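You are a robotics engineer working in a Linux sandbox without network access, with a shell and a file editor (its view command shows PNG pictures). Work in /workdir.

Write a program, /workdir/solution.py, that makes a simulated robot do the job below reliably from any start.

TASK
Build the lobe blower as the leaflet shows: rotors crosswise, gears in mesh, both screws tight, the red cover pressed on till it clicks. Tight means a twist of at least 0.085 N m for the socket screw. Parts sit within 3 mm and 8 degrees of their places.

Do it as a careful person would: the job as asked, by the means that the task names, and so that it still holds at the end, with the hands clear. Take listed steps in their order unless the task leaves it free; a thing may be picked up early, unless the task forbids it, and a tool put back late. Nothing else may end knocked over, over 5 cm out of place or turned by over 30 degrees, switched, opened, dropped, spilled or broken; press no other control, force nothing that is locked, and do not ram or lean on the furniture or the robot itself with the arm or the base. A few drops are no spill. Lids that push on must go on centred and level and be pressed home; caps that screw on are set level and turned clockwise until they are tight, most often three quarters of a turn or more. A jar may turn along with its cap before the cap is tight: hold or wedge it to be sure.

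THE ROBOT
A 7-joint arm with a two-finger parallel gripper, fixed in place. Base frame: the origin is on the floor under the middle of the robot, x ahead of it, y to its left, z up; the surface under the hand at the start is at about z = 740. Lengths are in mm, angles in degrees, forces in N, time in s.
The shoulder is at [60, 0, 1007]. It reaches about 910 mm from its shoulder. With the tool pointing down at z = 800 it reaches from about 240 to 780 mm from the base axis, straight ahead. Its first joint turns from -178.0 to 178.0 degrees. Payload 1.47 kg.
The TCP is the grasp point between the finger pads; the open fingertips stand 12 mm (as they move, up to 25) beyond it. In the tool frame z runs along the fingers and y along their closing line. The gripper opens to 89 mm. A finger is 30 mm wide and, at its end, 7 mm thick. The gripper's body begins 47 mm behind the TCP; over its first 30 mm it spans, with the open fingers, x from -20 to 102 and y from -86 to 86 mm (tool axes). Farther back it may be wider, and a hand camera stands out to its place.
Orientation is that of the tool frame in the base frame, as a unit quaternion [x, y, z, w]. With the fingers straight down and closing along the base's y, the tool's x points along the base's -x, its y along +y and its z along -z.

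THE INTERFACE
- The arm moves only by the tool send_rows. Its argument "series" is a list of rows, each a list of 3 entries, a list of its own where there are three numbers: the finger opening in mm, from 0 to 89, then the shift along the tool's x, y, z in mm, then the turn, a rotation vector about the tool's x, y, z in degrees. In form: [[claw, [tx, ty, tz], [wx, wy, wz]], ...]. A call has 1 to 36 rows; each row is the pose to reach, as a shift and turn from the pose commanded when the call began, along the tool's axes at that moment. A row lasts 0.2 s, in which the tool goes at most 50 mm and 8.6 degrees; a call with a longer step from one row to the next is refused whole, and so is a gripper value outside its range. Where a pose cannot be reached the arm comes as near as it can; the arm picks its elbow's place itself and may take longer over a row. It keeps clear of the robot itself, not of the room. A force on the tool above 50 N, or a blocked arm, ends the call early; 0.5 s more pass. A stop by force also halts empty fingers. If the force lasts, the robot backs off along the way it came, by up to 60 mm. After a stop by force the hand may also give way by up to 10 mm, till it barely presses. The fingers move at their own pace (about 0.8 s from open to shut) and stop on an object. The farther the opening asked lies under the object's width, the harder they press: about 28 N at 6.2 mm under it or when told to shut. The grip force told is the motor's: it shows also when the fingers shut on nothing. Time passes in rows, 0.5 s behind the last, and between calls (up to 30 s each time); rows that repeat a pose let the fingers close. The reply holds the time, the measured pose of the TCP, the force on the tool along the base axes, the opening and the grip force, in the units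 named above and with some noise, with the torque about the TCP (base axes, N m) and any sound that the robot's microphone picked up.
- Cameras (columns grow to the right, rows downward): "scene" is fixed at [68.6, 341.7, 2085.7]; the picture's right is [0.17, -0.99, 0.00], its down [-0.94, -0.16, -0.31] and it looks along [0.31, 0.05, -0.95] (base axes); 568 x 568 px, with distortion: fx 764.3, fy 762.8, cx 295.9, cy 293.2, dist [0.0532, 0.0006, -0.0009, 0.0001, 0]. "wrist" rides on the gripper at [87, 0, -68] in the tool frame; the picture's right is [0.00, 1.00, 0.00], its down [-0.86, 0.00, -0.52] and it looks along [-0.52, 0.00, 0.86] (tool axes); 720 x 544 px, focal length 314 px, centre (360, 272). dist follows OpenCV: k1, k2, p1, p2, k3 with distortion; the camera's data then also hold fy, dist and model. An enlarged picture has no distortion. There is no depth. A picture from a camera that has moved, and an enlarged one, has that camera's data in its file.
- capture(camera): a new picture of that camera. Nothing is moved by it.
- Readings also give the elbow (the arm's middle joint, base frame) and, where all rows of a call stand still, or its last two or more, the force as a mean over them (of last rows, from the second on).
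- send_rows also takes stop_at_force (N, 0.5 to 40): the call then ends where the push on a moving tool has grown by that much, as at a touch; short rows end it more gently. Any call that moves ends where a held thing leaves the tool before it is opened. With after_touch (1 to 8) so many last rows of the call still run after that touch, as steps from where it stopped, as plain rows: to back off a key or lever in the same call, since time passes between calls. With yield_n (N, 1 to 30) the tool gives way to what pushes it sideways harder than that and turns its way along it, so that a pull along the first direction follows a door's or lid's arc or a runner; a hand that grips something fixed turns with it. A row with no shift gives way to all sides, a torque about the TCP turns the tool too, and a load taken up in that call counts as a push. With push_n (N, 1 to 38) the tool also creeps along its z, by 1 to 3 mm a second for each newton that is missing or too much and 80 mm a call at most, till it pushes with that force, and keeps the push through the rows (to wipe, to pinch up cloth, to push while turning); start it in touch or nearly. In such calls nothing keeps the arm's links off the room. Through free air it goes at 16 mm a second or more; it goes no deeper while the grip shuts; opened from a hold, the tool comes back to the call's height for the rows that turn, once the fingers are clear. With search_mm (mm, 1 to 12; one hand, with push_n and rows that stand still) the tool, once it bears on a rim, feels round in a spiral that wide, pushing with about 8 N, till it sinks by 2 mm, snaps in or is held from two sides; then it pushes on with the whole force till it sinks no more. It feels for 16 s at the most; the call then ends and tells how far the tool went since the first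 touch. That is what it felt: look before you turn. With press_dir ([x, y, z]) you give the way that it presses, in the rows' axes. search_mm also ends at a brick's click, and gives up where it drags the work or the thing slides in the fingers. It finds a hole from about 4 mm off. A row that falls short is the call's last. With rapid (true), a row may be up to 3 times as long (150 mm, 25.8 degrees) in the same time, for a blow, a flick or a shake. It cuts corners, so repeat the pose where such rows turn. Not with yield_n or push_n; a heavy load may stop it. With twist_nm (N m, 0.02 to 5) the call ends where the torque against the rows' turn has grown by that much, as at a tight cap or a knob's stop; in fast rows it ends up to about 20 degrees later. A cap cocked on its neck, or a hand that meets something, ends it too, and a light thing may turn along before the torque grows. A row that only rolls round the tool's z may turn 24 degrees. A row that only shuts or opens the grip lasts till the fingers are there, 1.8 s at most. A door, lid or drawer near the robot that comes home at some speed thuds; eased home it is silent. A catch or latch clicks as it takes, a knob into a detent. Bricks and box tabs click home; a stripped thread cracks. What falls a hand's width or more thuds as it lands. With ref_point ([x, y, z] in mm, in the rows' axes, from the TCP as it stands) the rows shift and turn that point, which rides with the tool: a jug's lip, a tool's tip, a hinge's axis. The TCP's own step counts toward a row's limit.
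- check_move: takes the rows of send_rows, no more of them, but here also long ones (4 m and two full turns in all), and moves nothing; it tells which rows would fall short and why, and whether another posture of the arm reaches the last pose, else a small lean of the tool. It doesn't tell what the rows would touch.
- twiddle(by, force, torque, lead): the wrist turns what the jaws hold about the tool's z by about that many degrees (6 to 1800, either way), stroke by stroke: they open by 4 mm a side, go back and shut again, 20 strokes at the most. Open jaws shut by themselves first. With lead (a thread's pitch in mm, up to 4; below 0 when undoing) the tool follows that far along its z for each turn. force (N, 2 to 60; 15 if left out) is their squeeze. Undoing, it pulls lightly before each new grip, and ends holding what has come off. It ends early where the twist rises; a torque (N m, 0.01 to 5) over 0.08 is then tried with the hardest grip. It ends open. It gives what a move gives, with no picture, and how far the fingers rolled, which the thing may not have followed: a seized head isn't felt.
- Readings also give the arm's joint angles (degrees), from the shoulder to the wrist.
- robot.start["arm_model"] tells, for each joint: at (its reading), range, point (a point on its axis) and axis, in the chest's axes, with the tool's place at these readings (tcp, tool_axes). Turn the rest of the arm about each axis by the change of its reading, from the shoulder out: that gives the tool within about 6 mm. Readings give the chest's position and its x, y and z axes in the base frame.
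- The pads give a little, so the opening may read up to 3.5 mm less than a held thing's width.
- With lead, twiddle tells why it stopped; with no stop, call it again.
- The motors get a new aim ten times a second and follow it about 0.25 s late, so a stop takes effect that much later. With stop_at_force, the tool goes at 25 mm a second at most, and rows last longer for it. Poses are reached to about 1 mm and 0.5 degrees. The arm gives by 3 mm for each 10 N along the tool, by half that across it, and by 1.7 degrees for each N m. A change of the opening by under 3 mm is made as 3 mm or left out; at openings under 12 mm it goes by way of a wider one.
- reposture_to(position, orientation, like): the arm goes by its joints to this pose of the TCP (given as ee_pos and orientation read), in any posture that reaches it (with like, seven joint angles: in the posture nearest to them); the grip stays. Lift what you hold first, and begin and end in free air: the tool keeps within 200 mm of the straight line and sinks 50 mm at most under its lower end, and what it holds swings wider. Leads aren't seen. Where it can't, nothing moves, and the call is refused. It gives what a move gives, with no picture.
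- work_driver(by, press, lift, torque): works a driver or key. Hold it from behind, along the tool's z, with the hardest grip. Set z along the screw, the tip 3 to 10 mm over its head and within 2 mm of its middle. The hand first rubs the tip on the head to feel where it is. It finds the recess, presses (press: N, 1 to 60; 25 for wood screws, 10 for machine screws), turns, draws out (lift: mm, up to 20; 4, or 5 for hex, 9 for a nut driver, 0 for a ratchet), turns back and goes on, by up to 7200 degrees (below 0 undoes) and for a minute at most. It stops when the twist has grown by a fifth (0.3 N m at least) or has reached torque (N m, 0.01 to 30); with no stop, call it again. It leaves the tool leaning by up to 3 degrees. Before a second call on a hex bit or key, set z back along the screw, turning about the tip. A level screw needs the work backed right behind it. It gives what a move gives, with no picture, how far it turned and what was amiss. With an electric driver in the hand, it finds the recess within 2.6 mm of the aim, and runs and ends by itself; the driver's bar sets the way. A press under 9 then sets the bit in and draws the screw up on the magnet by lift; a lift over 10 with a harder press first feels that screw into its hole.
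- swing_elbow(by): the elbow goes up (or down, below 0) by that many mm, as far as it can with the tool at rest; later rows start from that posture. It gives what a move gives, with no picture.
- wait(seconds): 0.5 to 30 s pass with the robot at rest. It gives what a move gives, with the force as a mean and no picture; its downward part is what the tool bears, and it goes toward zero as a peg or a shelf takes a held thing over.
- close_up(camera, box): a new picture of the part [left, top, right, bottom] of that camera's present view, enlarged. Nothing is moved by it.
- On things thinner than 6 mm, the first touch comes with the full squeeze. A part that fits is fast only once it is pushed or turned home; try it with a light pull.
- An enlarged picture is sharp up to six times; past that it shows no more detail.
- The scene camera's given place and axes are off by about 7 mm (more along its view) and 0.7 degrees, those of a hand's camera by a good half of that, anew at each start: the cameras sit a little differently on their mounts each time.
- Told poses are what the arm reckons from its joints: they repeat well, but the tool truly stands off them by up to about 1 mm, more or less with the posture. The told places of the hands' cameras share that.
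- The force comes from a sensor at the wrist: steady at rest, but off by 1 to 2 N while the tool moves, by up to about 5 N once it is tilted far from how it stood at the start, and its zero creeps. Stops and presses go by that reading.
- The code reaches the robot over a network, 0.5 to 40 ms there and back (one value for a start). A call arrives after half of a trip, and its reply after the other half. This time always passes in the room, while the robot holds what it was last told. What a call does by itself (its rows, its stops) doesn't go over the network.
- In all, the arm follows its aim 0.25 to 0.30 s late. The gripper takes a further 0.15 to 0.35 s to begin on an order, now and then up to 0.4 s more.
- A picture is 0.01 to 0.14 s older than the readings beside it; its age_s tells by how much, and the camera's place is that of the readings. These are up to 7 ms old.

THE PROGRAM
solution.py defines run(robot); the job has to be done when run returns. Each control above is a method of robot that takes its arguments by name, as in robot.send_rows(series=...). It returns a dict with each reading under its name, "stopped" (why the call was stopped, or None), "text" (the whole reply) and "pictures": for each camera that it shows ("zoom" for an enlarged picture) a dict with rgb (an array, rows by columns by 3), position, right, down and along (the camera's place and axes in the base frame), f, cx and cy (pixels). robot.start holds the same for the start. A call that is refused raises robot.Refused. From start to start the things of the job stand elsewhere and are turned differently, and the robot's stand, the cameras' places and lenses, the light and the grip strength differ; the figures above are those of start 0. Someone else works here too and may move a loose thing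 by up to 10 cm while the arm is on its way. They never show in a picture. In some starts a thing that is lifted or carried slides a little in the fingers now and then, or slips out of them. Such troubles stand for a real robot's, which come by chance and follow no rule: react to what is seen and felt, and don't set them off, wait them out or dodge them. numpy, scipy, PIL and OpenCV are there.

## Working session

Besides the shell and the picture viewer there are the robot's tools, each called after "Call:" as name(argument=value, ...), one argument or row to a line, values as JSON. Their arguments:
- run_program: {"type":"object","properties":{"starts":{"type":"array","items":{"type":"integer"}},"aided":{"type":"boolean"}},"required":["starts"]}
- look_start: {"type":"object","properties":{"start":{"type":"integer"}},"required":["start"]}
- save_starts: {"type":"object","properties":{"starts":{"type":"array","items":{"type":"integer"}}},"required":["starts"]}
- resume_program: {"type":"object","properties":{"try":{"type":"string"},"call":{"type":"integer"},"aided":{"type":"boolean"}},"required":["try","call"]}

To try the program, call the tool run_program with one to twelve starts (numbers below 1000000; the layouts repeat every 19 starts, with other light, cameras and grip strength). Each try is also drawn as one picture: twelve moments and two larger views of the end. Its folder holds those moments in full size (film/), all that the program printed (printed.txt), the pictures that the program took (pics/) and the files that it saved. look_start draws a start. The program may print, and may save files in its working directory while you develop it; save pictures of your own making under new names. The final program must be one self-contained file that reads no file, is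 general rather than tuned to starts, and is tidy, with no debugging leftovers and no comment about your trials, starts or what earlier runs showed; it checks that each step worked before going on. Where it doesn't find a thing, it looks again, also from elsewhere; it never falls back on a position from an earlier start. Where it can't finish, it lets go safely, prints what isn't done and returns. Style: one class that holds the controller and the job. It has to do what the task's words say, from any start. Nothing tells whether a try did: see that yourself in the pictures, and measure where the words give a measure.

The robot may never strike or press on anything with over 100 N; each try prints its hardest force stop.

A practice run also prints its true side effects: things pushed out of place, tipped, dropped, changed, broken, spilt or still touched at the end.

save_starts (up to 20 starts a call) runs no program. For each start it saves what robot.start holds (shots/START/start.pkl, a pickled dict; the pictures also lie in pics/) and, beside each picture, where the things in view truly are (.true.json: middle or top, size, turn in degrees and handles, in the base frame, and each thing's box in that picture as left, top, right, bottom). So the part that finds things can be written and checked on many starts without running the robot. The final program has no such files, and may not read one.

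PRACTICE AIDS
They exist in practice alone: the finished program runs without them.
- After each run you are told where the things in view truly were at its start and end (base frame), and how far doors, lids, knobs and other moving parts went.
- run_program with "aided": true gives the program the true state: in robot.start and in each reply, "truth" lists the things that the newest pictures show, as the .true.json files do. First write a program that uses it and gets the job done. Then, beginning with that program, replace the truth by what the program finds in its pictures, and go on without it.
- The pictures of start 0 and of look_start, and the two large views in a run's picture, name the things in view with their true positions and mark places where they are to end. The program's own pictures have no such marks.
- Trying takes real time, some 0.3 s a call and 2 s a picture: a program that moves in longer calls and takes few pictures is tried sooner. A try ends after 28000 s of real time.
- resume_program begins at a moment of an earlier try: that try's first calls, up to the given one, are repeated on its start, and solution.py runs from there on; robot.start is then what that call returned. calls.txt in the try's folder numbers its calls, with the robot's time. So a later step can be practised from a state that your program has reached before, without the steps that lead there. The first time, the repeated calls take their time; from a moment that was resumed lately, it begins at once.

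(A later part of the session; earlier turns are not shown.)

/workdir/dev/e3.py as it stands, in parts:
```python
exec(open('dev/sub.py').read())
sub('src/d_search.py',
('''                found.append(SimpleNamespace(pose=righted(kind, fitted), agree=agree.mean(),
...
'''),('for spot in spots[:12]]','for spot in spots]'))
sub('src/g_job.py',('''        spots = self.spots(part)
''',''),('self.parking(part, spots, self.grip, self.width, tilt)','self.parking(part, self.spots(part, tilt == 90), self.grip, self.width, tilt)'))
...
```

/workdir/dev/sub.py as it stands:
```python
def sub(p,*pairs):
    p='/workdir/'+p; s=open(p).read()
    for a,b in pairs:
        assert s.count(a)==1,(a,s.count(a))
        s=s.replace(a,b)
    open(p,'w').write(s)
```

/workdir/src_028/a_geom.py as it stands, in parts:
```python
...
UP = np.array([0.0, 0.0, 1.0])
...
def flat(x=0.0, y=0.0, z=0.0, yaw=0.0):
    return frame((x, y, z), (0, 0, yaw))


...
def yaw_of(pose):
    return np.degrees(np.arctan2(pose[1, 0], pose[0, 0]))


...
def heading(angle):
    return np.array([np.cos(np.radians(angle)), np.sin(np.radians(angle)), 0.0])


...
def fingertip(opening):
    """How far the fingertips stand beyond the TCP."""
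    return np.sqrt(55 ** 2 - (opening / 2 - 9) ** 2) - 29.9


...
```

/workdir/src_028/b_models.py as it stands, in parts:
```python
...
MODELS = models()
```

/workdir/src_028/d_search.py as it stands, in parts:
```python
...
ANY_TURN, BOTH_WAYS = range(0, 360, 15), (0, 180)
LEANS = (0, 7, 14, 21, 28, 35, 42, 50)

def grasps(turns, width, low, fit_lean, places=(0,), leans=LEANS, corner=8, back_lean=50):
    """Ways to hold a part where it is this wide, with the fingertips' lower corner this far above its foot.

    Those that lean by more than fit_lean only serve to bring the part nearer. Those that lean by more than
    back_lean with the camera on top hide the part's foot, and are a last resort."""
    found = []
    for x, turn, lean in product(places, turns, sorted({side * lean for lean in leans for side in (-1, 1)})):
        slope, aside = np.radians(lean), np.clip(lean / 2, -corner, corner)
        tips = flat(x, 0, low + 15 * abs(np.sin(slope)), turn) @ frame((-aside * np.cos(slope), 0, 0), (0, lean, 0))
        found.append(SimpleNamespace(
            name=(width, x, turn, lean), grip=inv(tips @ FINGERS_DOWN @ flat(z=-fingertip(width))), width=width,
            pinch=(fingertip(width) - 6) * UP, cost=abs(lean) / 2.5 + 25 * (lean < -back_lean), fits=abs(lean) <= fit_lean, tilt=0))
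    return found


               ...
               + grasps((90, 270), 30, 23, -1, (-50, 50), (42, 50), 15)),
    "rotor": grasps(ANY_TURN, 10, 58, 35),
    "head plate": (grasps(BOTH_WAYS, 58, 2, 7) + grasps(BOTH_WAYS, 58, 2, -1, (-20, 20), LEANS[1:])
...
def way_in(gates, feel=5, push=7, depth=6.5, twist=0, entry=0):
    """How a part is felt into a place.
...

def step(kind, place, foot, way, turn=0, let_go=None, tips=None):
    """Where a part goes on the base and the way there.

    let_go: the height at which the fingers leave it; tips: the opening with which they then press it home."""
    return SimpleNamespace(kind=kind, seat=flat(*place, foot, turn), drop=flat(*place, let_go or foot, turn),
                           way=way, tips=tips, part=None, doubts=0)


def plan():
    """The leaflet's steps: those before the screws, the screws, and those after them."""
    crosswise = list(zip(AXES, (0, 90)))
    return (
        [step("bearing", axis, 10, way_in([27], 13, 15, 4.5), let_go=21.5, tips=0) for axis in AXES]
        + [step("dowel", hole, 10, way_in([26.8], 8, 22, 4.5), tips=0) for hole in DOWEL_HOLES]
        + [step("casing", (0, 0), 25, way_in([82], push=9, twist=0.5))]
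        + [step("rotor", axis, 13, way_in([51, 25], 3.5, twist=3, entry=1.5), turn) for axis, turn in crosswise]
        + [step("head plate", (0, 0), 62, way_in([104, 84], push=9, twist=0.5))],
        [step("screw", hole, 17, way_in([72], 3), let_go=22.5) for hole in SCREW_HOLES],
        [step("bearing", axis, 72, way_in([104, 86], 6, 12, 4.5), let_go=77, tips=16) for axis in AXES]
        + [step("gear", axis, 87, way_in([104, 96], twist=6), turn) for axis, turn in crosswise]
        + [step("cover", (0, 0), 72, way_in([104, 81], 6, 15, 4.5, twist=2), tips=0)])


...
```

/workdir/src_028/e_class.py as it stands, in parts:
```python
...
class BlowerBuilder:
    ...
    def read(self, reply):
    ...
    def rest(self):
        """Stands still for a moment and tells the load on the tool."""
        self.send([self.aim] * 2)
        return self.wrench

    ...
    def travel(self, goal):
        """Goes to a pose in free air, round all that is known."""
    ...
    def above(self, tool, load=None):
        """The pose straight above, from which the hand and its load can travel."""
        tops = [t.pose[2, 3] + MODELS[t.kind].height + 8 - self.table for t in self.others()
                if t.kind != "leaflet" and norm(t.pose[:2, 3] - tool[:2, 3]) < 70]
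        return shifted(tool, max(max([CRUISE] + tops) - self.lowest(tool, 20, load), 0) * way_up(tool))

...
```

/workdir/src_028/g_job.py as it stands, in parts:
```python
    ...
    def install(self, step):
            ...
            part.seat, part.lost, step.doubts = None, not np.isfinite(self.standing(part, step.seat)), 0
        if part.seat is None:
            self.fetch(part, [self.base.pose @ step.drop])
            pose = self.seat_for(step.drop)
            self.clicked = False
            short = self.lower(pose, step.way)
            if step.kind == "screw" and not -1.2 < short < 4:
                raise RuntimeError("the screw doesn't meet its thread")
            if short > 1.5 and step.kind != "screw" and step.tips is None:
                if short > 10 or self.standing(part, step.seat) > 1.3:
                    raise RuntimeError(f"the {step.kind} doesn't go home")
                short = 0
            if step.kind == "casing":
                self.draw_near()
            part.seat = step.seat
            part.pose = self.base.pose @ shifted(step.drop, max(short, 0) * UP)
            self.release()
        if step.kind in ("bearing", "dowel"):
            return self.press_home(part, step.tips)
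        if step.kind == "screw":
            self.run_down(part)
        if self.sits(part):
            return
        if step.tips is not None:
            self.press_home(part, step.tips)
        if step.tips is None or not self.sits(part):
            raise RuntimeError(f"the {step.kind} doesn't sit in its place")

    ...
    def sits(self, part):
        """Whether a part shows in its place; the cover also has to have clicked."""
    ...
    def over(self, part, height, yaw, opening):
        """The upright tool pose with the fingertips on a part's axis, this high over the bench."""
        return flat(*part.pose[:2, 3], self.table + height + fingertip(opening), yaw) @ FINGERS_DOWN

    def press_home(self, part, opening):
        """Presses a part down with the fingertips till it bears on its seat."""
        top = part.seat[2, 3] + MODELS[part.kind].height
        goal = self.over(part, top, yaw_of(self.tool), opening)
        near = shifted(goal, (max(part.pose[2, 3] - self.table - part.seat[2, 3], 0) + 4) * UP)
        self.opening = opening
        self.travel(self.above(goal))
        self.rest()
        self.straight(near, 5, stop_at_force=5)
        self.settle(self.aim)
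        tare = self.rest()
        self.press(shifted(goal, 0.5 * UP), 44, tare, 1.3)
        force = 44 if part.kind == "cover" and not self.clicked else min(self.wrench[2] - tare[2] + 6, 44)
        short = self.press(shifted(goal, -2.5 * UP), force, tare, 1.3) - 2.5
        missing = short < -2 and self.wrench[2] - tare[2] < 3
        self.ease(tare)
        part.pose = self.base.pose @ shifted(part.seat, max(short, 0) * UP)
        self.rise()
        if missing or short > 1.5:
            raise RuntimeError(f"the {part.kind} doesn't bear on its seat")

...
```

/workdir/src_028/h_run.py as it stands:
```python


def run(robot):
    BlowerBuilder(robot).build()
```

```bash
cd /workdir; cat src/a_geom.py src/b_models.py
```

```text
"""Builds the lobe blower with the arm, its wrist camera and its force sensor.

Lengths are in mm, angles in degrees and forces in N. Poses are 4 x 4 matrices in the robot's base
frame. A part's own frame lies in the middle of its foot, with z up and x along its length.
"""
import re
from functools import lru_cache
from itertools import islice, product
from types import SimpleNamespace

import cv2
import numpy as np
from numpy.linalg import inv, norm
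from scipy.ndimage import gaussian_filter1d
from scipy.optimize import least_squares
from scipy.spatial import cKDTree
from scipy.spatial.transform import Rotation

# ------------------------------------------------------------------------------------ poses

UP = np.array([0.0, 0.0, 1.0])
CRUISE = 105.0  # the hand and its load travel this high over the bench, above every loose part


def frame(shift=(0, 0, 0), turn=(0, 0, 0)):
    """The pose with this place and this rotation vector."""
    pose = np.eye(4)
    pose[:3, :3] = cv2.Rodrigues(np.radians(np.array(turn, float)))[0]
    pose[:3, 3] = shift
    return pose


def flat(x=0.0, y=0.0, z=0.0, yaw=0.0):
    return frame((x, y, z), (0, 0, yaw))


def shifted(pose, by):
    pose = pose.copy()
    pose[:3, 3] += by
    return pose


def moved(pose, points):
    return np.asarray(points, float) @ pose[:3, :3].T + pose[:3, 3]


def turn_of(pose):
    return Rotation.from_matrix(pose[:3, :3]).as_rotvec(degrees=True)


def yaw_of(pose):
    return np.degrees(np.arctan2(pose[1, 0], pose[0, 0]))


def tilt_of(pose):
    return np.degrees(np.arccos(np.clip(pose[2, 2], -1, 1)))


def wrap(angle, period=360):
    return (angle + period / 2) % period - period / 2


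def unit(vectors):
    return vectors / np.maximum(norm(vectors, axis=-1, keepdims=True), 1e-9)


def heading(angle):
    return np.array([np.cos(np.radians(angle)), np.sin(np.radians(angle)), 0.0])


def apart(first, second):
    """Distance and angle between two poses."""
    step = inv(first) @ second
    return norm(step[:3, 3]), norm(turn_of(step))


def offset_of(pose, origin):
    """Shift (mm) and turn (rad) from one pose to another, in base axes."""
    return np.r_[pose[:3, 3] - origin[:3, 3], np.radians(turn_of(pose @ inv(origin)))]


def with_offset(pose, offset):
    turned = frame(turn=np.degrees(offset[3:])) @ pose
    turned[:3, 3] = pose[:3, 3] + offset[:3]
    return turned


def between(first, second, share):
    step = inv(first) @ second
    return first @ frame(step[:3, 3] * share, turn_of(step) * share)


# -------------------------------------------------------------------------------------- arm

SHOULDER = np.array([60.0, 0.0, 1007.0])
UPPER_ARM, FOREARM = 297.67, 351.16
FINGERS_DOWN = frame(turn=(180, 0, 0))
EYE = frame((86.5, 0, -67.9)) @ frame(turn=(0, -31.1, 0)) @ flat(yaw=90)


def posture(tool):
    """Joint angles, elbow and wrist for a tool pose with the elbow up; None if it is out of reach."""
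    x, z = tool[:3, 0], tool[:3, 2]
    flange = tool[:3, 3] - 246.8 * z - SHOULDER
    forearm = unit(flange * (1, 1, 0))
    for _ in range(10):
        offset = unit(forearm - z * (forearm @ z))
        wrist = flange - 76 * offset
        span = np.clip(norm(wrist), 100, UPPER_ARM + FOREARM - 0.01)
        aim = np.degrees(np.arctan2(np.hypot(*wrist[:2]), wrist[2]))
        excess = UPPER_ARM ** 2 - FOREARM ** 2
        upper = aim - np.degrees(np.arccos((span ** 2 + excess) / (2 * UPPER_ARM * span)))
        lower = aim + np.degrees(np.arccos((span ** 2 - excess) / (2 * FOREARM * span))) + 12.75
        swivel = np.degrees(np.arctan2(wrist[1], wrist[0]))
        out = heading(swivel)
        forearm = out * np.sin(np.radians(lower)) + UP * np.cos(np.radians(lower))
    side = np.array([-out[1], out[0], 0])
    joints = np.array([
        swivel, upper - 10.16, 0, lower - upper + 10.16,
        np.degrees(np.arctan2(z @ side, z @ np.cross(side, forearm))),
        np.degrees(np.arccos(np.clip(forearm @ z, -1, 1))),
        np.degrees(np.arctan2(-offset @ tool[:3, 1], offset @ x))])
    if (not 150 < norm(wrist) < UPPER_ARM + FOREARM - 6 or abs(swivel) > 108 or joints[3] > 177
            or abs(joints[4]) > 110 or not 14 < joints[5] < 150 or abs(joints[6]) > 158
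            or offset @ unit(forearm - z * (forearm @ z)) < 0.9999):
        return None
    elbow = UPPER_ARM * (out * np.sin(np.radians(upper)) + UP * np.cos(np.radians(upper)))
    return SimpleNamespace(joints=joints, elbow=SHOULDER + elbow, wrist=SHOULDER + wrist)


def compliance(tool):
    """How far the TCP shifts (mm) and turns (rad) for each N and N mm on it, in base axes."""
    give = np.diag([0, 0, 0.13, 0, 0, 0])
    for pivot, softness in ((SHOULDER, 1.95e-6), (moved(tool, (0, 0, -246.8)), 4.2e-6)):
        lever = np.r_[np.cross(np.eye(3), tool[:3, 3] - pivot).T, np.eye(3)]
        give = give + softness * lever @ lever.T
    return give


def polar(tool):
    """A tool pose as azimuth, radius, height, spin and two angles of lean, seen from the shoulder."""
    x, y = tool[:2, 3] - SHOULDER[:2]
    azimuth = np.degrees(np.arctan2(y, x))
    local = flat(yaw=-azimuth) @ tool @ FINGERS_DOWN
    lean = unit(np.cross(UP, local[:3, 2])) * tilt_of(local)
    spin = yaw_of(frame(turn=-lean) @ local)
    return np.array([azimuth, np.hypot(x, y), tool[2, 3], spin, lean[0], lean[1]])


def from_polar(azimuth, radius, height, spin, lean_x=0.0, lean_y=0.0):
    return (flat(*SHOULDER[:2], 0, azimuth) @ frame((radius, 0, height), (lean_x, lean_y, 0))
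            @ flat(yaw=spin) @ FINGERS_DOWN)


# ----------------------------------------------------------------------------------- solids


def block(half_x, half_y, radius, low, high, x=0.0, y=0.0):
    """An upright prism whose outline is a rectangle with round corners."""
    return (x, y, half_x, half_y, radius, low, high)


def disc(radius, low, high, x=0.0, y=0.0):
    return block(radius, radius, radius, low, high, x, y)


def gap(points, solids):
    """Distance of each point from the nearest solid, negative inside."""
    x, y, half_x, half_y, radius, low, high = np.asarray(solids, float).T
    along = abs(points[..., :1] - x) - half_x + radius
    across = abs(points[..., 1:2] - y) - half_y + radius
    side = (np.hypot(np.maximum(along, 0), np.maximum(across, 0))
            + np.minimum(np.maximum(along, across), 0) - radius)
    end = np.maximum(low - points[..., 2:], points[..., 2:] - high)
    outside = np.hypot(np.maximum(side, 0), np.maximum(end, 0))
    return (outside + np.minimum(np.maximum(side, end), 0)).min(-1)


def outline(solid, step=4.0, arc=9):
    """Points and outward normals round a prism, counter-clockwise."""
    x, y, half_x, half_y, radius = solid[:5]
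    points, normals = [], []
    for quarter, (a, b) in enumerate([(half_x, half_y), (half_y, half_x)] * 2):
        count = int(2 * (b - radius) / step)
        run = ((np.arange(count) + 0.5) / max(count, 1) * 2 - 1) * (b - radius)
        angles = np.r_[np.zeros(count), (np.arange(arc) + 0.5) / arc * np.pi / 2]
        normal = np.c_[np.cos(angles), np.sin(angles), 0 * angles]
        inner = np.c_[np.full(count + arc, a - radius), np.r_[run, np.full(arc, b - radius)], 0 * angles]
        points.append(moved(flat(x, y, 0, 90 * quarter), inner + radius * normal))
        normals.append(moved(flat(yaw=90 * quarter), normal))
    return np.vstack(points), np.vstack(normals)


def skin(solids, step=5.0):
    """Points on the sides and tops of some solids."""
    points = []
    for solid in solids:
        x, y, half_x, half_y, radius, low, high = solid
        rim = outline(solid, step, 2 + int(radius / step))[0]
        points += [rim + z * UP for z in np.linspace(low, high, 2 + int((high - low) / step / 1.5))]
        top = np.array(list(product(x + np.arange(step - half_x, half_x, step * 1.5),
                                    y + np.arange(step - half_y, half_y, step * 1.5), [high])))
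        if len(top):
            points.append(top[gap(top, [solid]) < 0.01])
    return np.vstack(points)


def fingertip(opening):
    """How far the fingertips stand beyond the TCP."""
    return np.sqrt(55 ** 2 - (opening / 2 - 9) ** 2) - 29.9


@lru_cache(maxsize=None)
def hand(opening):
    """The fingers, and with some room to spare their links, the body and the camera, in tool axes."""
    tip, half = fingertip(opening), opening / 2
    reach = np.interp(opening, [8, 22, 58, 89], [53, 59, 72, 82]) + 6
    height = np.interp(opening, [8, 22, 58, 89], [-38, -42, -53, -66]) + 8
    solids = []
    for side in (-1, 1):
        for half_x, inner, outer, low, high in (
                (15.5, half, half + 7, tip - 39, tip),
                (7.5, half + 7, half + 14, tip - 45, tip - 8),
                (16, half, half + 21, -70, tip - 37),
                (16, half, (half + 21 + reach) / 2, -80, (tip - 37 + height) / 2),
                (16, half, reach, -95, height)):
            solids.append(block(half_x, (outer - inner) / 2, 0.5, low, high, 0, side * (inner + outer) / 2))
    return np.array(solids + [
        block(28, 53, 5, -100, -43), block(41, 54, 10, -155, -95), block(17, 30, 3, -123, -77, -46),
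        block(22, 19, 3, -103, -61, 88), block(38, 19, 3, -132, -90, 55), disc(52, -290, -150)])


def corners(solids):
    x, y, half_x, half_y, _, low, high = np.asarray(solids, float).T
    return np.stack([np.c_[x + a * half_x, y + b * half_y, z]
                     for a, b, z in product((-1, 1), (-1, 1), (low, high))], 1)


def underside(tool, opening):
    """The height of the hand's lowest point."""
    return moved(tool, corners(hand(round(opening))))[..., 2].min()


def way_up(tool):
    """The way on which open fingers leave a part without brushing it, scaled to rise by one."""
    way = UP - tool[:3, 1] * tool[2, 1]
    return way / max(way[2], 0.2)


# ------------------------------------------------------------------------------------ parts

# Weights on the logarithms of red, green and blue that rise by about one from outside an edge to
# inside it. ANY takes an edge of any colour.
RED, BLUE, TEAL = (1.6, -1.6, 0), (-1.3, 0, 1.3), (-3, 3, 0)
BRASS, GREY, DARK, ANY = (0.5, 3, -3.5), (-4, 0, 4), (-0.6, -0.6, -0.6), (0, 0, 0)
ORANGE, NOT_RED, NOT_TEAL = (1.2, 0, -1.2), (-1.6, 1.6, 0), (3, -3, 0)

PITCH = 16.0
DOWEL_HOLES = ((-53, 15), (53, -15))
SCREW_HOLES = ((-53, -15), (53, 15))
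AXES = ((-PITCH, 0), (PITCH, 0))


def wall(solid, colour, chamfer=0.5, shape=None, pose=np.eye(4)):
    """An outer wall, which shows an edge wherever it stands against what lies behind it."""
    points, normals = shape or outline(solid)
    return SimpleNamespace(points=points, normals=normals, low=solid[5], high=solid[6], chamfer=chamfer,
                           colour=colour, pose=pose)


def mark(solid, colour, shape=None):
    """An edge on the top of a solid that shows from everywhere above it."""
    points, normals = shape or outline(solid, arc=4 if solid[4] < 6 else 9)
    return SimpleNamespace(points=points + solid[6] * UP, normals=normals, colour=colour, pose=np.eye(4))


def underneath(marks):
    """The same marks on a part's foot."""
    return [SimpleNamespace(points=line.points * (1, -1, 0), normals=line.normals * (1, -1, 0), colour=line.colour,
                            pose=frame((0, 0, 0.4), (180, 0, 0))) for line in marks]


def holes(places, radius, height, colour=DARK):
    return [mark(disc(radius, 0, height, x, y), colour) for x, y in places]


def normals_of(points):
    return unit(np.cross(np.roll(points, -1, 0) - np.roll(points, 1, 0), UP))


def lobes():
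    """The rotor's outline: cycloids on the pitch circle, less half a millimetre."""
    roll = (np.arange(64) + 0.5) * np.pi / 32 - np.pi / 4
    outer = 20 * np.exp(1j * roll) + 4 * np.exp(5j * roll)
    inner = 12 * np.exp(1j * roll) - 4 * np.exp(-3j * roll)
    curve = np.where(np.cos(2 * roll) > 0, outer, inner)
    points = np.c_[curve.real, curve.imag, 0 * roll]
    return points - 0.5 * normals_of(points), normals_of(points)


def octagon():
    """The outline of the key's handle."""
    half = np.array([(9, -2.8, 0), (9, 2.8, 0), (5, 7, 0), (-5, 7, 0)])
    starts = np.vstack([half, -half])
    sides = np.roll(starts, -1, 0) - starts
    points = starts[:, None] + np.array([0.02, 0.35, 0.65, 0.98])[:, None] * sides[:, None]
    return points.reshape(-1, 3), np.repeat(unit(np.cross(sides, UP)), 4, 0)


def teeth():
    """Two points on each flank of the gear's 18 teeth."""
    points, normals = [], []
    for tooth, side, (x, y, slope) in product(range(18), (-1, 1), ((15.3, 1.2, 12), (16.5, 0.8, 28))):
        points.append(moved(flat(yaw=20 * tooth), (x, side * y, 0)))
        normals.append(heading(20 * tooth + side * (90 - slope)))
    return np.array(points), np.array(normals)


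def model(solids, walls, marks=(), period=0):
    """A kind of thing; period is the turn after which it looks the same, 0 for a round one."""
    solids = np.array(solids, float)
    box = corners(solids).reshape(-1, 3)
    size = norm(np.ptp(box, axis=0))
    points = skin(solids, np.clip(size / 50, 3, 10))
    return SimpleNamespace(solids=solids, walls=walls, marks=list(marks), period=period, size=size,
                           height=box[:, 2].max(), points=points, middle=np.median(points[:, 2]) * UP)


def rack(half_x, half_y, height):
    body, flange = block(half_x, half_y, 0.5, 0, height), block(half_x + 10, half_y, 0.5, 0, 6)
    return model([body, flange], [wall(body, GREY, 0), wall(flange, GREY, 0)], period=180)


def models():
    slab, pad = block(80, 50, 10, 0, 25), block(64.7, 28.7, 9, 0, 25)
    casing, plate, boss = block(65, 29, 9, 0, 37), block(65, 29, 9, 0, 10), block(35.5, 19.5, 19.5, 10, 18)
    bearing, dowel, cover = disc(11, 0, 15), disc(4, 0, 72), block(39, 23, 23, 0, 38)
    shank, head, hub = disc(3, 0, 55), disc(5, 55, 61), disc(10, 9, 17)
    lobe, shaft, flats = disc(11.5, 11.5, 47.5, 12), disc(5, 47.5, 72), block(4.9, 3.5, 1.8, 74, 91)
    rotor = [lobe, disc(11.5, 11.5, 47.5, -12), block(12, 7.5, 0.5, 11.5, 47.5), disc(5, 0, 91)]
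    bit, sleeve = disc(2.7, 0, 82), disc(5.1, 82, 97)
    card = block(215, 162, 1, -2, 0)
    seal = holes([(0, 0)], 9.15, 14.8, RED) + holes([(0, 0)], 7.15, 14.8, NOT_RED)
    casing_holes = holes(DOWEL_HOLES + SCREW_HOLES, 4.3, 36.5)
    plate_holes = holes(DOWEL_HOLES, 4.3, 9.5) + holes(SCREW_HOLES, 3.4, 9.5)
    bore = block(5.3, 3.75, 2, 0, 16.6)
    gear_face = [mark(disc(17.4, 0, 9), BRASS, teeth()), mark(bore, DARK, outline(bore, 0.8, 1))]
    return {
        "base": model(
            [slab, block(8, 71, 1, 4, 21)], [wall(slab, TEAL, 0.7)],
            [mark(pad, NOT_TEAL)] + holes(AXES, 11.22, 24.45) + holes(DOWEL_HOLES, 4.2, 24.45)
            + holes(SCREW_HOLES, 3.2, 24.45), 180),
        "bearing": model([bearing], [wall(bearing, ANY, 0.8)], seal + underneath(seal)),
        "dowel": model([dowel], [wall(dowel, ANY, 1.2)], holes([(0, 0)], 2.8, 72, ANY)),
        "casing": model([casing], [wall(casing, BLUE, 0.7)], casing_holes + underneath(casing_holes), 180),
        "rotor": model(rotor, [wall(lobe, DARK, 0.5, lobes()), wall(shaft, ANY, 0), wall(flats, ANY, 1)], period=180),
        "head plate": model(
            [plate, boss], [wall(plate, GREY, 0.7)], plate_holes + underneath(plate_holes + holes(AXES, 5.6, 0)), 180),
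        "screw": model([shank, head], [wall(shank, DARK, 0.5), wall(head, DARK, 0.5)]),
        "gear": model(
            [disc(17.4, 0, 9), hub], [], gear_face + underneath(gear_face) + [mark(disc(9.8, 0, 16.8), ANY)], 180),
        "cover": model([cover], [wall(cover, RED, 0.7)], underneath([mark(block(36.5, 20.5, 20.5, 0, 0), DARK)]), 180),
        "dowel hole": model([disc(4.5, -1, 0)], [], holes([(0, 0)], 4.5, 0)),
        "screw hole": model([disc(3.3, -1, 0)], [], holes([(0, 0)], 3.3, 0)),
        "dowel rack": rack(110, 28, 17),
        "screw rack": rack(75, 20, 32),
        "key": model(
            [bit, sleeve, block(35, 6.5, 4, 100, 111), block(32, 3.5, 1, 96.5, 114.5)],
            [wall(bit, DARK, 0.4), wall(sleeve, ORANGE, 0.7),
             wall(disc(7, -36, 36), ORANGE, 4.2, octagon(), frame((0, 0, 105.5), (0, 90, 0)))], period=180),
        "leaflet": model([card], [wall(card, GREY, 0)], period=180),
        "fallen bearing": model([bearing], [wall(bearing, GREY, 0.8)], seal + underneath(seal)),
        "fallen dowel": model([dowel], [wall(dowel, GREY, 1.2, outline(dowel, arc=4))]),
        "fallen gear": model([disc(16, 0, 9), hub], [wall(disc(16, 0, 9), BRASS), wall(hub, BRASS)]),
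        "fallen rotor": model(
            rotor, [wall(lobe, DARK, 0.5, lobes())]
            + [wall(part, ANY, 0.8, outline(part, arc=2)) for part in (disc(5, 0, 11.5), shaft, flats)], period=180),
        "fallen screw": model([shank, head], [wall(part, DARK, 0.5, outline(part, arc=4)) for part in (shank, head)]),
    }


MODELS = models()
```

```bash
cd /workdir; cat > /tmp/e1.py <<'EOF'
exec(open('/workdir/dev/sub.py').read())
sub('src/d_search.py',
('''def grasps(turns, width, low, fit_lean, places=(0,), leans=LEANS, corner=8, back_lean=50):''',
 '''def grasps(turns, width, low, fit_lean, places=(0,), leans=LEANS, corner=8, back_lean=50, swing=0):'''),
('''    back_lean with the camera on top hide the part's foot, and are a last resort."""''',
 '''    back_lean with the camera on top hide the part's foot, and are a last resort. swing is the cost of
    closing the fingers across the part's length, so that a touch at either end swings it."""'''),
('''            pinch=(fingertip(width) - 6) * UP, cost=abs(lean) / 2.5 + 25 * (lean < -back_lean), fits=abs(lean) <= fit_lean, tilt=0))''',
 '''            pinch=(fingertip(width) - 6) * UP, fits=abs(lean) <= fit_lean, tilt=0,
            cost=abs(lean) / 2.5 + 25 * (lean < -back_lean) + swing * abs(heading(turn)[0])))'''),
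('''    "rotor": grasps(ANY_TURN, 10, 58, 35),''','''    "rotor": grasps(ANY_TURN, 10, 58, 35, swing=6),'''),
('''def step(kind, place, foot, way, turn=0, let_go=None, tips=None):''','''def step(kind, place, foot, way, turn=0, let_go=None, press_at=None):'''),
('''    let_go: the height at which the fingers leave it; tips: the opening with which they then press it home."""''',
 '''    let_go: the height at which the fingers leave it; press_at: how far off its axis their tips then press it home."""'''),
('''way=way, tips=tips, part=None''','''way=way, press_at=press_at, part=None'''),
('''let_go=21.5, tips=0)''','''let_go=21.5, press_at=0)'''),
('''way_in([26.8], 8, 22, 4.5), tips=0)''','''way_in([26.8], 8, 22, 4.5), press_at=0)'''),
('''let_go=77, tips=16)''','''let_go=77, press_at=21.5)'''),
('''twist=2), tips=0)''','''twist=2), press_at=0)'''),
)
sub('src/g_job.py',
('''step.kind != "screw" and step.tips is None:''','''step.kind != "screw" and step.press_at is None:'''),
('''            return self.press_home(part, step.tips)''','''            return self.press_home(part, step.press_at)'''),
('''        if step.tips is not None:
            self.press_home(part, step.tips)
        if step.tips is None or not self.sits(part):''','''        if step.press_at is not None:
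            self.press_home(part, step.press_at)
        if step.press_at is None or not self.sits(part):'''),
('''    def press_home(self, part, opening):
        """Presses a part down with the fingertips till it bears on its seat."""
        top = part.seat[2, 3] + MODELS[part.kind].height
        goal = self.over(part, top, yaw_of(self.tool), opening)
''','''    def press_home(self, part, aside):
        """Presses a part down till it bears on its seat, with the shut fingers' middle that far outside its axis."""
        goal = self.over(part, part.seat[2, 3] + MODELS[part.kind].height, yaw_of(self.tool), 0)
        goal = goal @ flat(np.copysign(aside, (part.pose - self.base.pose)[:3, 3] @ goal[:3, 0]))
'''),
('''        self.opening = opening
        self.travel(self.above(goal))
        self.rest()''','''        self.opening = 0.0
        self.travel(self.above(goal))
        self.rest()'''),
)
EOF
python3 /tmp/e1.py; grep -n "tips" dev/log.py dev/dry.py dev/x9.py | head; cat dev/res.py; cat dev/log.py; cat dev/x9.py; cat dev/build.sh
```

```text
def restore(robot,run,pic):
    f=open('/workdir/runs/%s/ctx.pkl'%run,'rb')
    while 1:
        c=pickle.load(f)
        if c['pic']==pic and c['name']!='find': break
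    s=BlowerBuilder(Proxy(robot)); s.__dict__.update(c['state'][0]); s.overview=[]
    if c['name']=='measure_grip': s.grip=c['grip']
    s.read(robot.start); return s


# ---- development only
import time, pickle, traceback, functools
np.set_printoptions(precision=2,suppress=True,linewidth=250)
NAMES={'blower base plate':'base','rotor casing':'casing','head plate':'head plate','sealed bearing':'bearing','dowel pin':'dowel','lobe rotor':'rotor','timing gear':'gear','socket screw':'screw','gear cover':'cover','hex key':'key'}
def xyz(T): return np.r_[T[:3,3],yaw_of(T),tilt_of(T)].round(2)
CAP=3000
LOG=open('log.txt','w',buffering=1)
class Proxy:
    def __init__(s,r): ME.append(s); s.r=r; s.start=r.start; s.Refused=r.Refused; s.n=0; s.t=r.start.get('t',0); s.truth=[]; s.depth=0; s.pics=0; s.seen={}
    def log(s,*a): print('%5d %6.1f'%(s.n,s.t),'  '*s.depth,*a,file=LOG)
    def __getattr__(s,name):
        def call(**k):
            try: r=getattr(s.r,name)(**k)
            except s.Refused as e: s.log('REFUSED',name,e); raise
            s.n+=1; s.t=r.get('t',s.t)
            if s.t>CAP: raise KeyError('time cap')
            if name in('capture','close_up'):
                s.pics+=1; s.truth=r.get('truth') or []
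            h=re.findall(r'heard:[^\n]*',r.get('text',''))
            if h: s.log('HEARD',h)
            if r.get('stopped'): s.log('STOP',name,r['stopped'][:110],'F',r.get('wrist_force'))
            return r
        return call
def traced(name,show=lambda s,a,r:'',enter=None):
    f=getattr(BlowerBuilder,name)
    def g(s,*a,**k):
        R=s.robot; c=time.process_time()
        if enter: R.log('>',name,enter(s,a)); R.depth+=1
        try: r=f(s,*a,**k)
        except Exception as e:
            if enter: R.depth-=1
            if not getattr(e,'told',0): R.log('RAISE',name,repr(e)); e.told=1
            raise
        if enter: R.depth-=1
        t=show(s,a,r); c=time.process_time()-c
        if t: R.log(name,t,'cpu %.0f'%c if c>3 else '')
        return r
    setattr(BlowerBuilder,name,g)
def truth_of(s,t,pose=None):
    pose=t.pose if pose is None else pose; c=moved(pose,(0,0,MODELS[t.kind].height/2)); L=[x for x in s.robot.truth if NAMES.get(x['name'])==t.kind]
    if not L: return ''
    x=min(L,key=lambda x:norm(x['centre']-c)); p=MODELS[t.kind].period
    return 'TRUE d=%s dyaw=%.1f tilt=%s/%.1f z=%s'%((x['centre']-c).round(1),wrap(x['yaw']-yaw_of(pose),p) if p else 0,x['tilt'],tilt_of(pose),np.array(x['foot_top_z'])-740)
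_fit=fit; AG=[]
def fit(*a,**k):
    r=_fit(*a,**k); AG.append(round(float(r[1]),2)); return r
def ag():
    r=AG[-3:]; AG.clear(); return r
def slip(s):
    g=getattr(s,'g0',s.grip); return '%s %s'%((s.grip[:3,3]-g[:3,3]).round(1),turn_of(s.grip@inv(g)).round(1))
_mg=BlowerBuilder.measure_grip
def mg(s,*a,**k): s.g0=s.grip.copy(); s.clr=k.get('clear',False); return _mg(s,*a,**k)
BlowerBuilder.measure_grip=mg
def dump(s,fn):
    pickle.dump(({k:v for k,v in s.__dict__.items() if k not in('robot','reply','overview')}),open(fn,'wb'))
traced('survey',lambda s,a,r:'\n'+'\n'.join('      %s %s %s'%(t.kind,xyz(t.pose),'LOST'*t.lost) for t in s.things),lambda s,a:'')
traced('calibrate',lambda s,a,r:'%s %s base %s'%(s.eye[:3,3]-EYE[:3,3],turn_of(s.eye@inv(EYE)),xyz(s.base.pose))+truth_of(s,s.base))
traced('spot',lambda s,a,r:'%s %s pic %d %s %s %s'%(a[0].kind,r,s.robot.pics,ag(),xyz(a[0].pose),truth_of(s,a[0])))
traced('measure_grip',lambda s,a,r:'%s pic %d %s %s op %s %s'%('CLR'*s.clr+str(r)[0],s.robot.pics,ag(),slip(s),s.reply['opening'],truth_of(s,s.held,s.tool@s.grip)))
traced('standing',lambda s,a,r:'%s %s pic %d %s %s'%(a[0].kind,round(r,1),s.robot.pics,ag(),truth_of(s,a[0],s.base.pose@a[1])))
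traced('choose_grasp',lambda s,a,r:'%s %s op %s fits %s tilt %s pinch %s r %.0f'%(a[0].kind,r[0].name,r[1],r[0].fits,r[0].tilt,r[0].pinch-fingertip(r[0].width)*UP,polar(a[0].pose)[1]))
traced('press',lambda s,a,r:'z %.1f short %.1f F %s/%.0f op %s'%(moved(s.tool,s.working_point())[2]-s.table,r,(s.wrench-a[2])[:3].round(1),a[1],s.reply['opening']))
traced('turn_key',lambda s,a,r:'%s z %.1f F %s M %.0f'%(a[0],s.held.pose[2,3]-s.table,s.wrench[:3],r))
traced('roll',lambda s,a,r:'yaw %.0f stopped %s op %s'%(yaw_of(s.tool),r,s.reply['opening']) if s.opening==0 else '')
traced('recognise_part',lambda s,a,r:'%s %s %s %s'%(a[0].kind,r,xyz(a[0].pose),truth_of(s,a[0])))
_mo=make_out
def make_out(views,eye,kind,guesses,floors):
    r=_mo(views,eye,kind,guesses,floors); ME[0].log('make_out',len(views),'pic',ME[0].pics,middle_of(kind,guesses[0]).round(),' '.join('%.0f:%.1f(%.2f)'%(tilt_of(w.pose),w.evidence,w.agree) for w in r[:3])); return r
ME=[]
for n in('find','put_away','park','run_down','press_home','tighten','install','put_back','back_off','draw_near','withdraw','review'):
    traced(n,enter=lambda s,a:getattr(a[0],'kind','') if a else '')
for n in('travel','grasp','fetch','lower','hover','read'): traced(n)
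import copy
CTX=open('ctx.pkl','wb')
def keep(name):
    f=getattr(BlowerBuilder,name)
    def g(s,*a,**k):
        st=copy.deepcopy(({k:v for k,v in s.__dict__.items() if k not in('robot','reply','overview')},a,k)); op=s.reply['opening']; n=s.robot.pics; r=None
        try: r=f(s,*a,**k); return r
        finally: pickle.dump(dict(name=name,state=st,opening=op,pic=n+1,last=s.robot.pics,truth=s.robot.truth,result=r,call=s.robot.n,grip=s.grip),CTX); CTX.flush()
    setattr(BlowerBuilder,name,g)
for n in('spot','measure_grip','standing','find'): keep(n)
def run(robot):
    s=BlowerBuilder(Proxy(robot))
    global print
    import builtins; _p=builtins.print
    def print(*a,**k):
        if k: return _p(*a,**k)
        s.robot.log('PRINT',*a)
        if not a[0].startswith('Trying'): _p(a[0][:110])
    try: s.build()
    except Exception: traceback.print_exc(file=LOG); print('CRASH',traceback.format_exc()[-400:])
    s.robot.log('END cpu',round(time.process_time()),'pics',s.robot.pics); dump(s,'end.pkl')

def run(robot):
    s=BlowerBuilder(Proxy(robot)); R=s.robot; rng=np.random.default_rng(int(abs(robot.start['pictures']['wrist']['rgb'].astype(int).sum())))
    global print
    import builtins; _p=builtins.print
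    def print(*a,**k):
        if k: return _p(*a,**k)
        R.log('PRINT',*a)
    try: s.attempt(s.survey)
    except Exception: traceback.print_exc(file=LOG); return
    kinds=list(rng.permutation(['key','rotor','screw','dowel','bearing']))+list(rng.permutation(['gear','cover','head plate','casing']))[:2]; out=[]
    try:
      for kind in kinds:
        if R.t>1500: break
        kind=str(kind); part=min((t for t in s.others() if t.kind==kind),key=lambda t:polar(t.pose)[1]+rng.uniform(0,150)); seats=[part.home if kind=='key' else flat(*from_polar(polar(part.pose)[0],520,800,0)[:3,3])]
        try:
            s.attempt(s.fetch,part,seats)
            goal=s.above(shifted(s.tool,(s.base.pose[:3,3]-s.tool[:3,3])*(1,1,0)*rng.uniform(.05,.6)),s.load())
            lean=rng.choice([30,55,80]) if kind in('gear','cover','head plate','casing','bearing') else 0
            az,r,z=polar(goal)[:3]
            for _ in range(20):
                a=rng.uniform(0,360); g=from_polar(az,min(r,660),z,polar(goal)[3],*(lean*heading(a)[:2])); g=s.above(g,s.load()); route=s.route(s.tool,g,s.load()) if posture(g) else None
                if route: break
            if not route: route=[s.tool]*3
            s.send(route); s.held=None; s.set_opening(min(s.width+25,89.)); part.pose=flat(*s.tool[:2,3],s.table); part.lost=True; part.failed=[]
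        except (RuntimeError,R.Refused) as e: R.log('SKIP',kind,e)
        t=R.t; R.log('DROP',kind,lean)
        try:
            s.back_off(); s.attempt(s.fetch,part,seats); s.attempt(lambda: (s.fetch(part,seats),s.park())); out.append('%s ok %.0f'%(kind,R.t-t))
        except (RuntimeError,R.Refused) as e:
            out.append('%s FAIL %s'%(kind,e)); s.withdraw()
        R.log('RESULT',out[-1])
    except Exception: traceback.print_exc(file=LOG); out.append('CRASH')
    _p('; '.join(out)); R.log('END'); dump(s,'end.pkl')
#!/bin/bash
cd /workdir; cat src/[a-g]_*.py "${@:-src/h_run.py}" > solution.py; python3 -c "import ast;ast.parse(open('solution.py').read())"
```

```bash
cd /workdir; dev/build.sh dev/log.py; (timeout 280 python3 dev/dry.py 2 3 5 6 7 > /tmp/d1.txt 2>&1 &) ; timeout 280 python3 dev/dry.py 8 9 10 11 0 > /tmp/d2.txt 2>&1; sleep 15; cut -c1-260 /tmp/d1.txt /tmp/d2.txt | tail -60
```

```text
L 2 The blower is built.
    bea bea dow dow cas rot rot hea scr scr key7 park bea bea gea gea cov sim 937 cpu 14 bad 0
L 3 The blower is built.
    bea bea dow dow cas rot rot-7 hea scr scr7 key28 park bea bea gea gea cov sim 935 cpu 15 bad 0
L 5 The blower is built.
    bea bea dow dow cas rot rot hea scr scr key park bea bea gea gea cov sim 944 cpu 15 bad 0
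L 6 The blower is built.
    bea bea dow dow cas rot rot hea scr scr key park bea bea-14! park bea gea gea cov sim 1015 cpu 15 bad 0
L 7 The blower is built.
    bea bea dow dow cas rot rot-7 hea scr scr key park bea bea gea gea cov sim 925 cpu 15 bad 0
L 8 The blower is built.
    bea bea dow dow cas rot rot hea scr scr7 key21 park bea bea-21! park bea gea gea-7 cov7 sim 989 cpu 17 bad 0
L 9 The blower is built.
    bea bea dow dow cas rot rot hea scr scr key7 park bea bea gea gea cov sim 929 cpu 15 bad 0
L 10 The blower is built.
    bea bea dow dow cas rot rot hea scr scr key park bea bea gea gea cov sim 947 cpu 15 bad 0
L 11 The blower is built.
    bea bea dow dow cas rot rot hea scr scr key park bea bea gea gea cov sim 947 cpu 16 bad 0
L 0 The blower is built.
    bea-7 bea-21! park bea dow dow cas21 rot rot hea scr scr7 key21 park bea bea-35! park bea gea gea cov sim 1009 cpu 18 bad 0
```

Call:
run_program(
  starts=[40,41,43,44],
  aided=true,
)

```text
start 40: the program ran to its end; ended at 1840 s after 1370 calls; force stops 0; side effects: none; picture: runs/029_start40/film.png
truly, at the start (base frame, mm): blower base plate middle [449.0, 283.0, 752.0], turned -108.0 degrees; rotor casing middle [244.0, 398.0, 758.0], turned -62.0 degrees; head plate middle [607.0, -51.0, 749.0], turned 9.0 degrees; sealed bearing middle [365.0, 377.0, 747.0], turned -45.0 degrees; sealed bearing middle [317.0, 199.0, 747.0], turned 147.0 degrees; dowel pin middle [339.0, 467.0, 781.0], turned -45.0 degrees; lobe rotor middle [53.0, 542.0, 785.0], turned 12.0 degrees; timing gear middle [637.0, 91.0, 748.0], turned 32.0 degrees; sealed bearing middle [101.0, 417.0, 747.0], turned -97.0 degrees; sealed bearing middle [169.0, 506.0, 747.0], turned -146.0 degrees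; dowel pin middle [368.0, 438.0, 781.0], turned -45.0 degrees; lobe rotor middle [292.0, 635.0, 785.0], turned -122.0 degrees; timing gear middle [755.0, -77.0, 748.0], turned -166.0 degrees; socket screw middle [668.0, 152.0, 775.0], turned -45.0 degrees; socket screw middle [697.0, 124.0, 775.0], turned -45.0 degrees; gear cover middle [521.0, 61.0, 759.0], turned 119.0 degrees
truly, at the end (base frame, mm): blower base plate middle [449.0, 283.0, 752.0], turned -108.0 degrees; rotor casing middle [448.0, 283.0, 783.0], turned -108.0 degrees; head plate middle [448.0, 282.0, 811.0], turned 72.0 degrees; dowel pin middle [479.0, 328.0, 786.0], turned -93.0 degrees; socket screw middle [451.0, 338.0, 787.0], turned -41.0 degrees; gear cover middle [448.0, 282.0, 831.0], turned -108.0 degrees; leaflet middle [705.0, 434.0, 873.0], turned -56.0 degrees; hex key middle [742.0, 78.0, 802.0], turned 45.0 degrees
The blower is built.

start 41: the program ran to its end; ended at 2607 s after 1941 calls; force stops 0; side effects: none; picture: runs/029_start41/film.png
truly, at the start (base frame, mm): blower base plate middle [504.0, 224.0, 752.0], turned -46.0 degrees; rotor casing middle [376.0, 324.0, 758.0], turned 79.0 degrees; head plate middle [745.0, -123.0, 749.0], turned 102.0 degrees; sealed bearing middle [249.0, 625.0, 747.0], turned 146.0 degrees; sealed bearing middle [172.0, 510.0, 747.0], turned -94.0 degrees; dowel pin middle [410.0, 467.0, 781.0], turned -45.0 degrees; lobe rotor middle [168.0, 417.0, 785.0], turned 96.0 degrees; timing gear middle [551.0, 50.0, 748.0], turned 83.0 degrees; sealed bearing middle [227.0, 328.0, 747.0], turned -39.0 degrees; sealed bearing middle [274.0, 354.0, 747.0], turned 125.0 degrees; dowel pin middle [438.0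, 438.0, 781.0], turned -45.0 degrees; lobe rotor middle [348.0, 645.0, 785.0], turned 2.0 degrees; timing gear middle [673.0, -42.0, 748.0], turned -163.0 degrees; socket screw middle [739.0, 152.0, 775.0], turned -45.0 degrees; socket screw middle [767.0, 124.0, 775.0], turned -45.0 degrees; gear cover middle [566.0, 394.0, 759.0], turned -94.0 degrees
truly, at the end (base frame, mm): blower base plate middle [503.0, 224.0, 752.0], turned -47.0 degrees; rotor casing middle [503.0, 223.0, 783.0], turned -46.0 degrees; head plate middle [503.0, 223.0, 811.0], turned 133.0 degrees; dowel pin middle [529.0, 175.0, 786.0], turned -77.0 degrees; socket screw middle [551.0, 196.0, 787.0], turned -146.0 degrees; gear cover middle [503.0, 223.0, 831.0], turned 133.0 degrees; hex key middle [815.0, 79.0, 802.0], turned 44.0 degrees; leaflet middle [795.0, 419.0, 873.0], turned -48.0 degrees
The blower is built.

start 43: the program ran to its end; ended at 1678 s after 1269 calls; force stops 0; side effects: none; picture: runs/029_start43/film.png
truly, at the start (base frame, mm): blower base plate middle [457.0, 210.0, 752.0], turned 26.0 degrees; rotor casing middle [264.0, 379.0, 758.0], turned 28.0 degrees; head plate middle [671.0, -82.0, 749.0], turned 43.0 degrees; sealed bearing middle [324.0, 614.0, 747.0], turned -56.0 degrees; sealed bearing middle [374.0, 352.0, 747.0], turned 28.0 degrees; dowel pin middle [304.0, 502.0, 781.0], turned -45.0 degrees; lobe rotor middle [378.0, 511.0, 785.0], turned -101.0 degrees; timing gear middle [522.0, 30.0, 748.0], turned -178.0 degrees; sealed bearing middle [194.0, 303.0, 747.0], turned -169.0 degrees; sealed bearing middle [122.0, 464.0, 747.0], turned 66.0 degrees; dowel pin middle [332.0, 474.0, 781.0], turned -45.0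 degrees; lobe rotor middle [313.0, 263.0, 785.0], turned 164.0 degrees; timing gear middle [566.0, 118.0, 748.0], turned -154.0 degrees; socket screw middle [633.0, 187.0, 775.0], turned -45.0 degrees; socket screw middle [661.0, 159.0, 775.0], turned -45.0 degrees; gear cover middle [333.0, 112.0, 759.0], turned 117.0 degrees
truly, at the end (base frame, mm): blower base plate middle [457.0, 210.0, 752.0], turned 27.0 degrees; rotor casing middle [457.0, 210.0, 783.0], turned 27.0 degrees; head plate middle [457.0, 210.0, 811.0], turned 27.0 degrees; dowel pin middle [511.0, 221.0, 786.0], turned -108.0 degrees; socket screw middle [497.0, 248.0, 787.0], turned -28.0 degrees; socket screw middle [416.0, 173.0, 787.0], turned -105.0 degrees; gear cover middle [457.0, 210.0, 831.0], turned -153.0 degrees; hex key middle [707.0, 113.0, 802.0], turned 44.0 degrees; leaflet middle [601.0, 583.0, 873.0], turned -40.0 degrees
The blower is built.

start 44: the program ran to its end; ended at 1842 s after 1417 calls; force stops 0; side effects: none; picture: runs/029_start44/film.png
truly, at the start (base frame, mm): blower base plate middle [323.0, 340.0, 752.0], turned -137.0 degrees; rotor casing middle [122.0, 336.0, 758.0], turned 135.0 degrees; head plate middle [551.0, 380.0, 749.0], turned 28.0 degrees; sealed bearing middle [100.0, 457.0, 747.0], turned 136.0 degrees; sealed bearing middle [124.0, 562.0, 747.0], turned -38.0 degrees; dowel pin middle [269.0, 537.0, 781.0], turned -45.0 degrees; lobe rotor middle [185.0, 442.0, 785.0], turned -38.0 degrees; timing gear middle [742.0, 41.0, 748.0], turned -115.0 degrees; sealed bearing middle [100.0, 744.0, 747.0], turned -95.0 degrees; sealed bearing middle [161.0, 524.0, 747.0], turned 82.0 degrees; dowel pin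 middle [297.0, 509.0, 781.0], turned -45.0 degrees; lobe rotor middle [491.0, 459.0, 785.0], turned 79.0 degrees; timing gear middle [448.0, 37.0, 748.0], turned -9.0 degrees; socket screw middle [598.0, 223.0, 775.0], turned -45.0 degrees; socket screw middle [626.0, 194.0, 775.0], turned -45.0 degrees; gear cover middle [421.0, 148.0, 759.0], turned 103.0 degrees
truly, at the end (base frame, mm): blower base plate middle [323.0, 340.0, 752.0], turned -137.0 degrees; rotor casing middle [323.0, 340.0, 783.0], turned 43.0 degrees; head plate middle [323.0, 340.0, 811.0], turned 43.0 degrees; dowel pin middle [372.0, 366.0, 786.0], turned -92.0 degrees; socket screw middle [352.0, 388.0, 787.0], turned -13.0 degrees; gear cover middle [323.0, 340.0, 831.0], turned 43.0 degrees; leaflet middle [633.0, 560.0, 873.0], turned -46.0 degrees; hex key middle [673.0, 149.0, 802.0], turned 42.0 degrees
The blower is built.
```

```bash
cd /workdir; cat dev/tab.py | head -30; python3 dev/tab.py 029; grep -h "PRINT\|HEARD.*thud\|STOP" runs/029_start4[0134]/log.txt | cut -c1-170 | grep -v "twist" | head -60
```

```text
import sys,re,glob
for run in sys.argv[1:]:
  for d in sorted(glob.glob('/workdir/runs/%s*'%run)):
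    out=[];cur=None;ph=0
    for l in open(d+'/log.txt'):
        m=re.search(r'> (install|tighten|put_back) ?(.*)',l)
        if m: cur=[(m[2].strip() or m[1][:3])[:3] if m[1]=='install' else m[1][:3].upper()]; out.append(cur); ph=0
        if '> press_home' in l or '> park' in l and cur and cur[0]!='PUT': ph=1
        if 'choose_grasp' in l: ph=0
        m=re.search(r'press z (\S+) short (\S+)',l)
        if m and cur and not ph: cur.append(float(m[1]))
    print(d.split('/')[-1][4:],' '.join('%s%d'%(c[0],len(c)-1) for c in out))
start40 bea2 bea2 dow2 dow2 cas2 rot3 rot3 hea3 scr2 scr2 TIG1 TIG1 PUT2 bea3 bea3 gea3 gea0 gea5 cov13 cov11
start41 bea2 bea2 dow2 dow2 cas2 rot3 rot3 hea3 scr4 scr4 TIG18 TIG1 TIG1 PUT2 bea3 bea3 gea3 gea3 cov8
start43 bea2 bea2 dow2 dow2 cas2 rot3 rot3 hea3 scr2 scr2 TIG1 TIG1 PUT2 bea0 bea3 bea3 gea3 gea3 cov3
start44 bea2 bea2 dow2 dow2 cas2 rot3 rot3 hea3 scr2 scr2 TIG1 TIG1 PUT2 bea3 bea3 gea3 gea3 cov13 cov11
  601  827.6      STOP send_rows stopped in row 14: the torque grew by the amount asked; the commanded pose is now the measured one F [-0.1, -0.1, 0.5]
  607  837.1      STOP send_rows stopped in row 2: the torque grew by the amount asked; the commanded pose is now the measured one F [0.7, 0.5, 1.0]
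  708 1009.7      STOP send_rows stopped in row 2: the torque grew by the amount asked; the commanded pose is now the measured one F [0.7, 1.0, 0.5]
  714 1016.9      STOP send_rows stopped in row 3: the torque grew by the amount asked; the commanded pose is now the measured one F [0.8, 0.2, 1.3]
 1052 1450.4    HEARD ['heard: thud']
 1052 1450.4    STOP send_rows stopped in row 5: the held thing left the tool; the commanded pose is now the measured one F [0.6, 0.3, 0.6]
 1052 1450.4  PRINT Trying again, as the gear slipped out of the fingers.
 1243 1698.1  PRINT Trying again, as the cover doesn't go in.
 1366 1835.5  PRINT The blower is built.
  628  876.1      STOP send_rows stopped in row 2: the torque grew by the amount asked; the commanded pose is now the measured one F [-0.5, -1.1, 0.7]
  634  883.1      STOP send_rows stopped in row 2: the torque grew by the amount asked; the commanded pose is now the measured one F [-1.0, 0.1, 0.2]
  751 1070.7      STOP send_rows stopped in row 14: the torque grew by the amount asked; the commanded pose is now the measured one F [-0.4, -1.3, 0.5]
  757 1080.1      STOP send_rows stopped in row 2: the torque grew by the amount asked; the commanded pose is now the measured one F [-0.8, -0.6, 1.0]
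 1447 1995.7  PRINT Trying again, as the key doesn't take the screw.
 1937 2602.5  PRINT The blower is built.
  658  884.0      STOP send_rows stopped in row 10: the torque grew by the amount asked; the commanded pose is now the measured one F [-1.3, 1.2, 0.1]
  664  892.6      STOP send_rows stopped in row 2: the torque grew by the amount asked; the commanded pose is now the measured one F [0.3, 0.7, 0.6]
  764 1053.3      STOP send_rows stopped in row 14: the torque grew by the amount asked; the commanded pose is now the measured one F [-0.1, -0.1, 0.7]
  770 1062.8      STOP send_rows stopped in row 3: the torque grew by the amount asked; the commanded pose is now the measured one F [-0.6, -0.1, 0.6]
  889 1213.4  PRINT Trying again, as the fingers missed the bearing.
 1265 1673.3  PRINT The blower is built.
  667  895.6      STOP send_rows stopped in row 10: the torque grew by the amount asked; the commanded pose is now the measured one F [0.6, -0.9, 0.4]
  675  906.2      STOP send_rows stopped in row 2: the torque grew by the amount asked; the commanded pose is now the measured one F [-0.3, -0.3, 1.0]
  810 1109.6      STOP send_rows stopped in row 10: the torque grew by the amount asked; the commanded pose is now the measured one F [0.0, -1.0, 0.7]
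  816 1117.8      STOP send_rows stopped in row 2: the torque grew by the amount asked; the commanded pose is now the measured one F [0.3, -0.5, 0.6]
 1323 1739.4  PRINT Trying again, as the cover doesn't go in.
 1413 1837.4  PRINT The blower is built.
```

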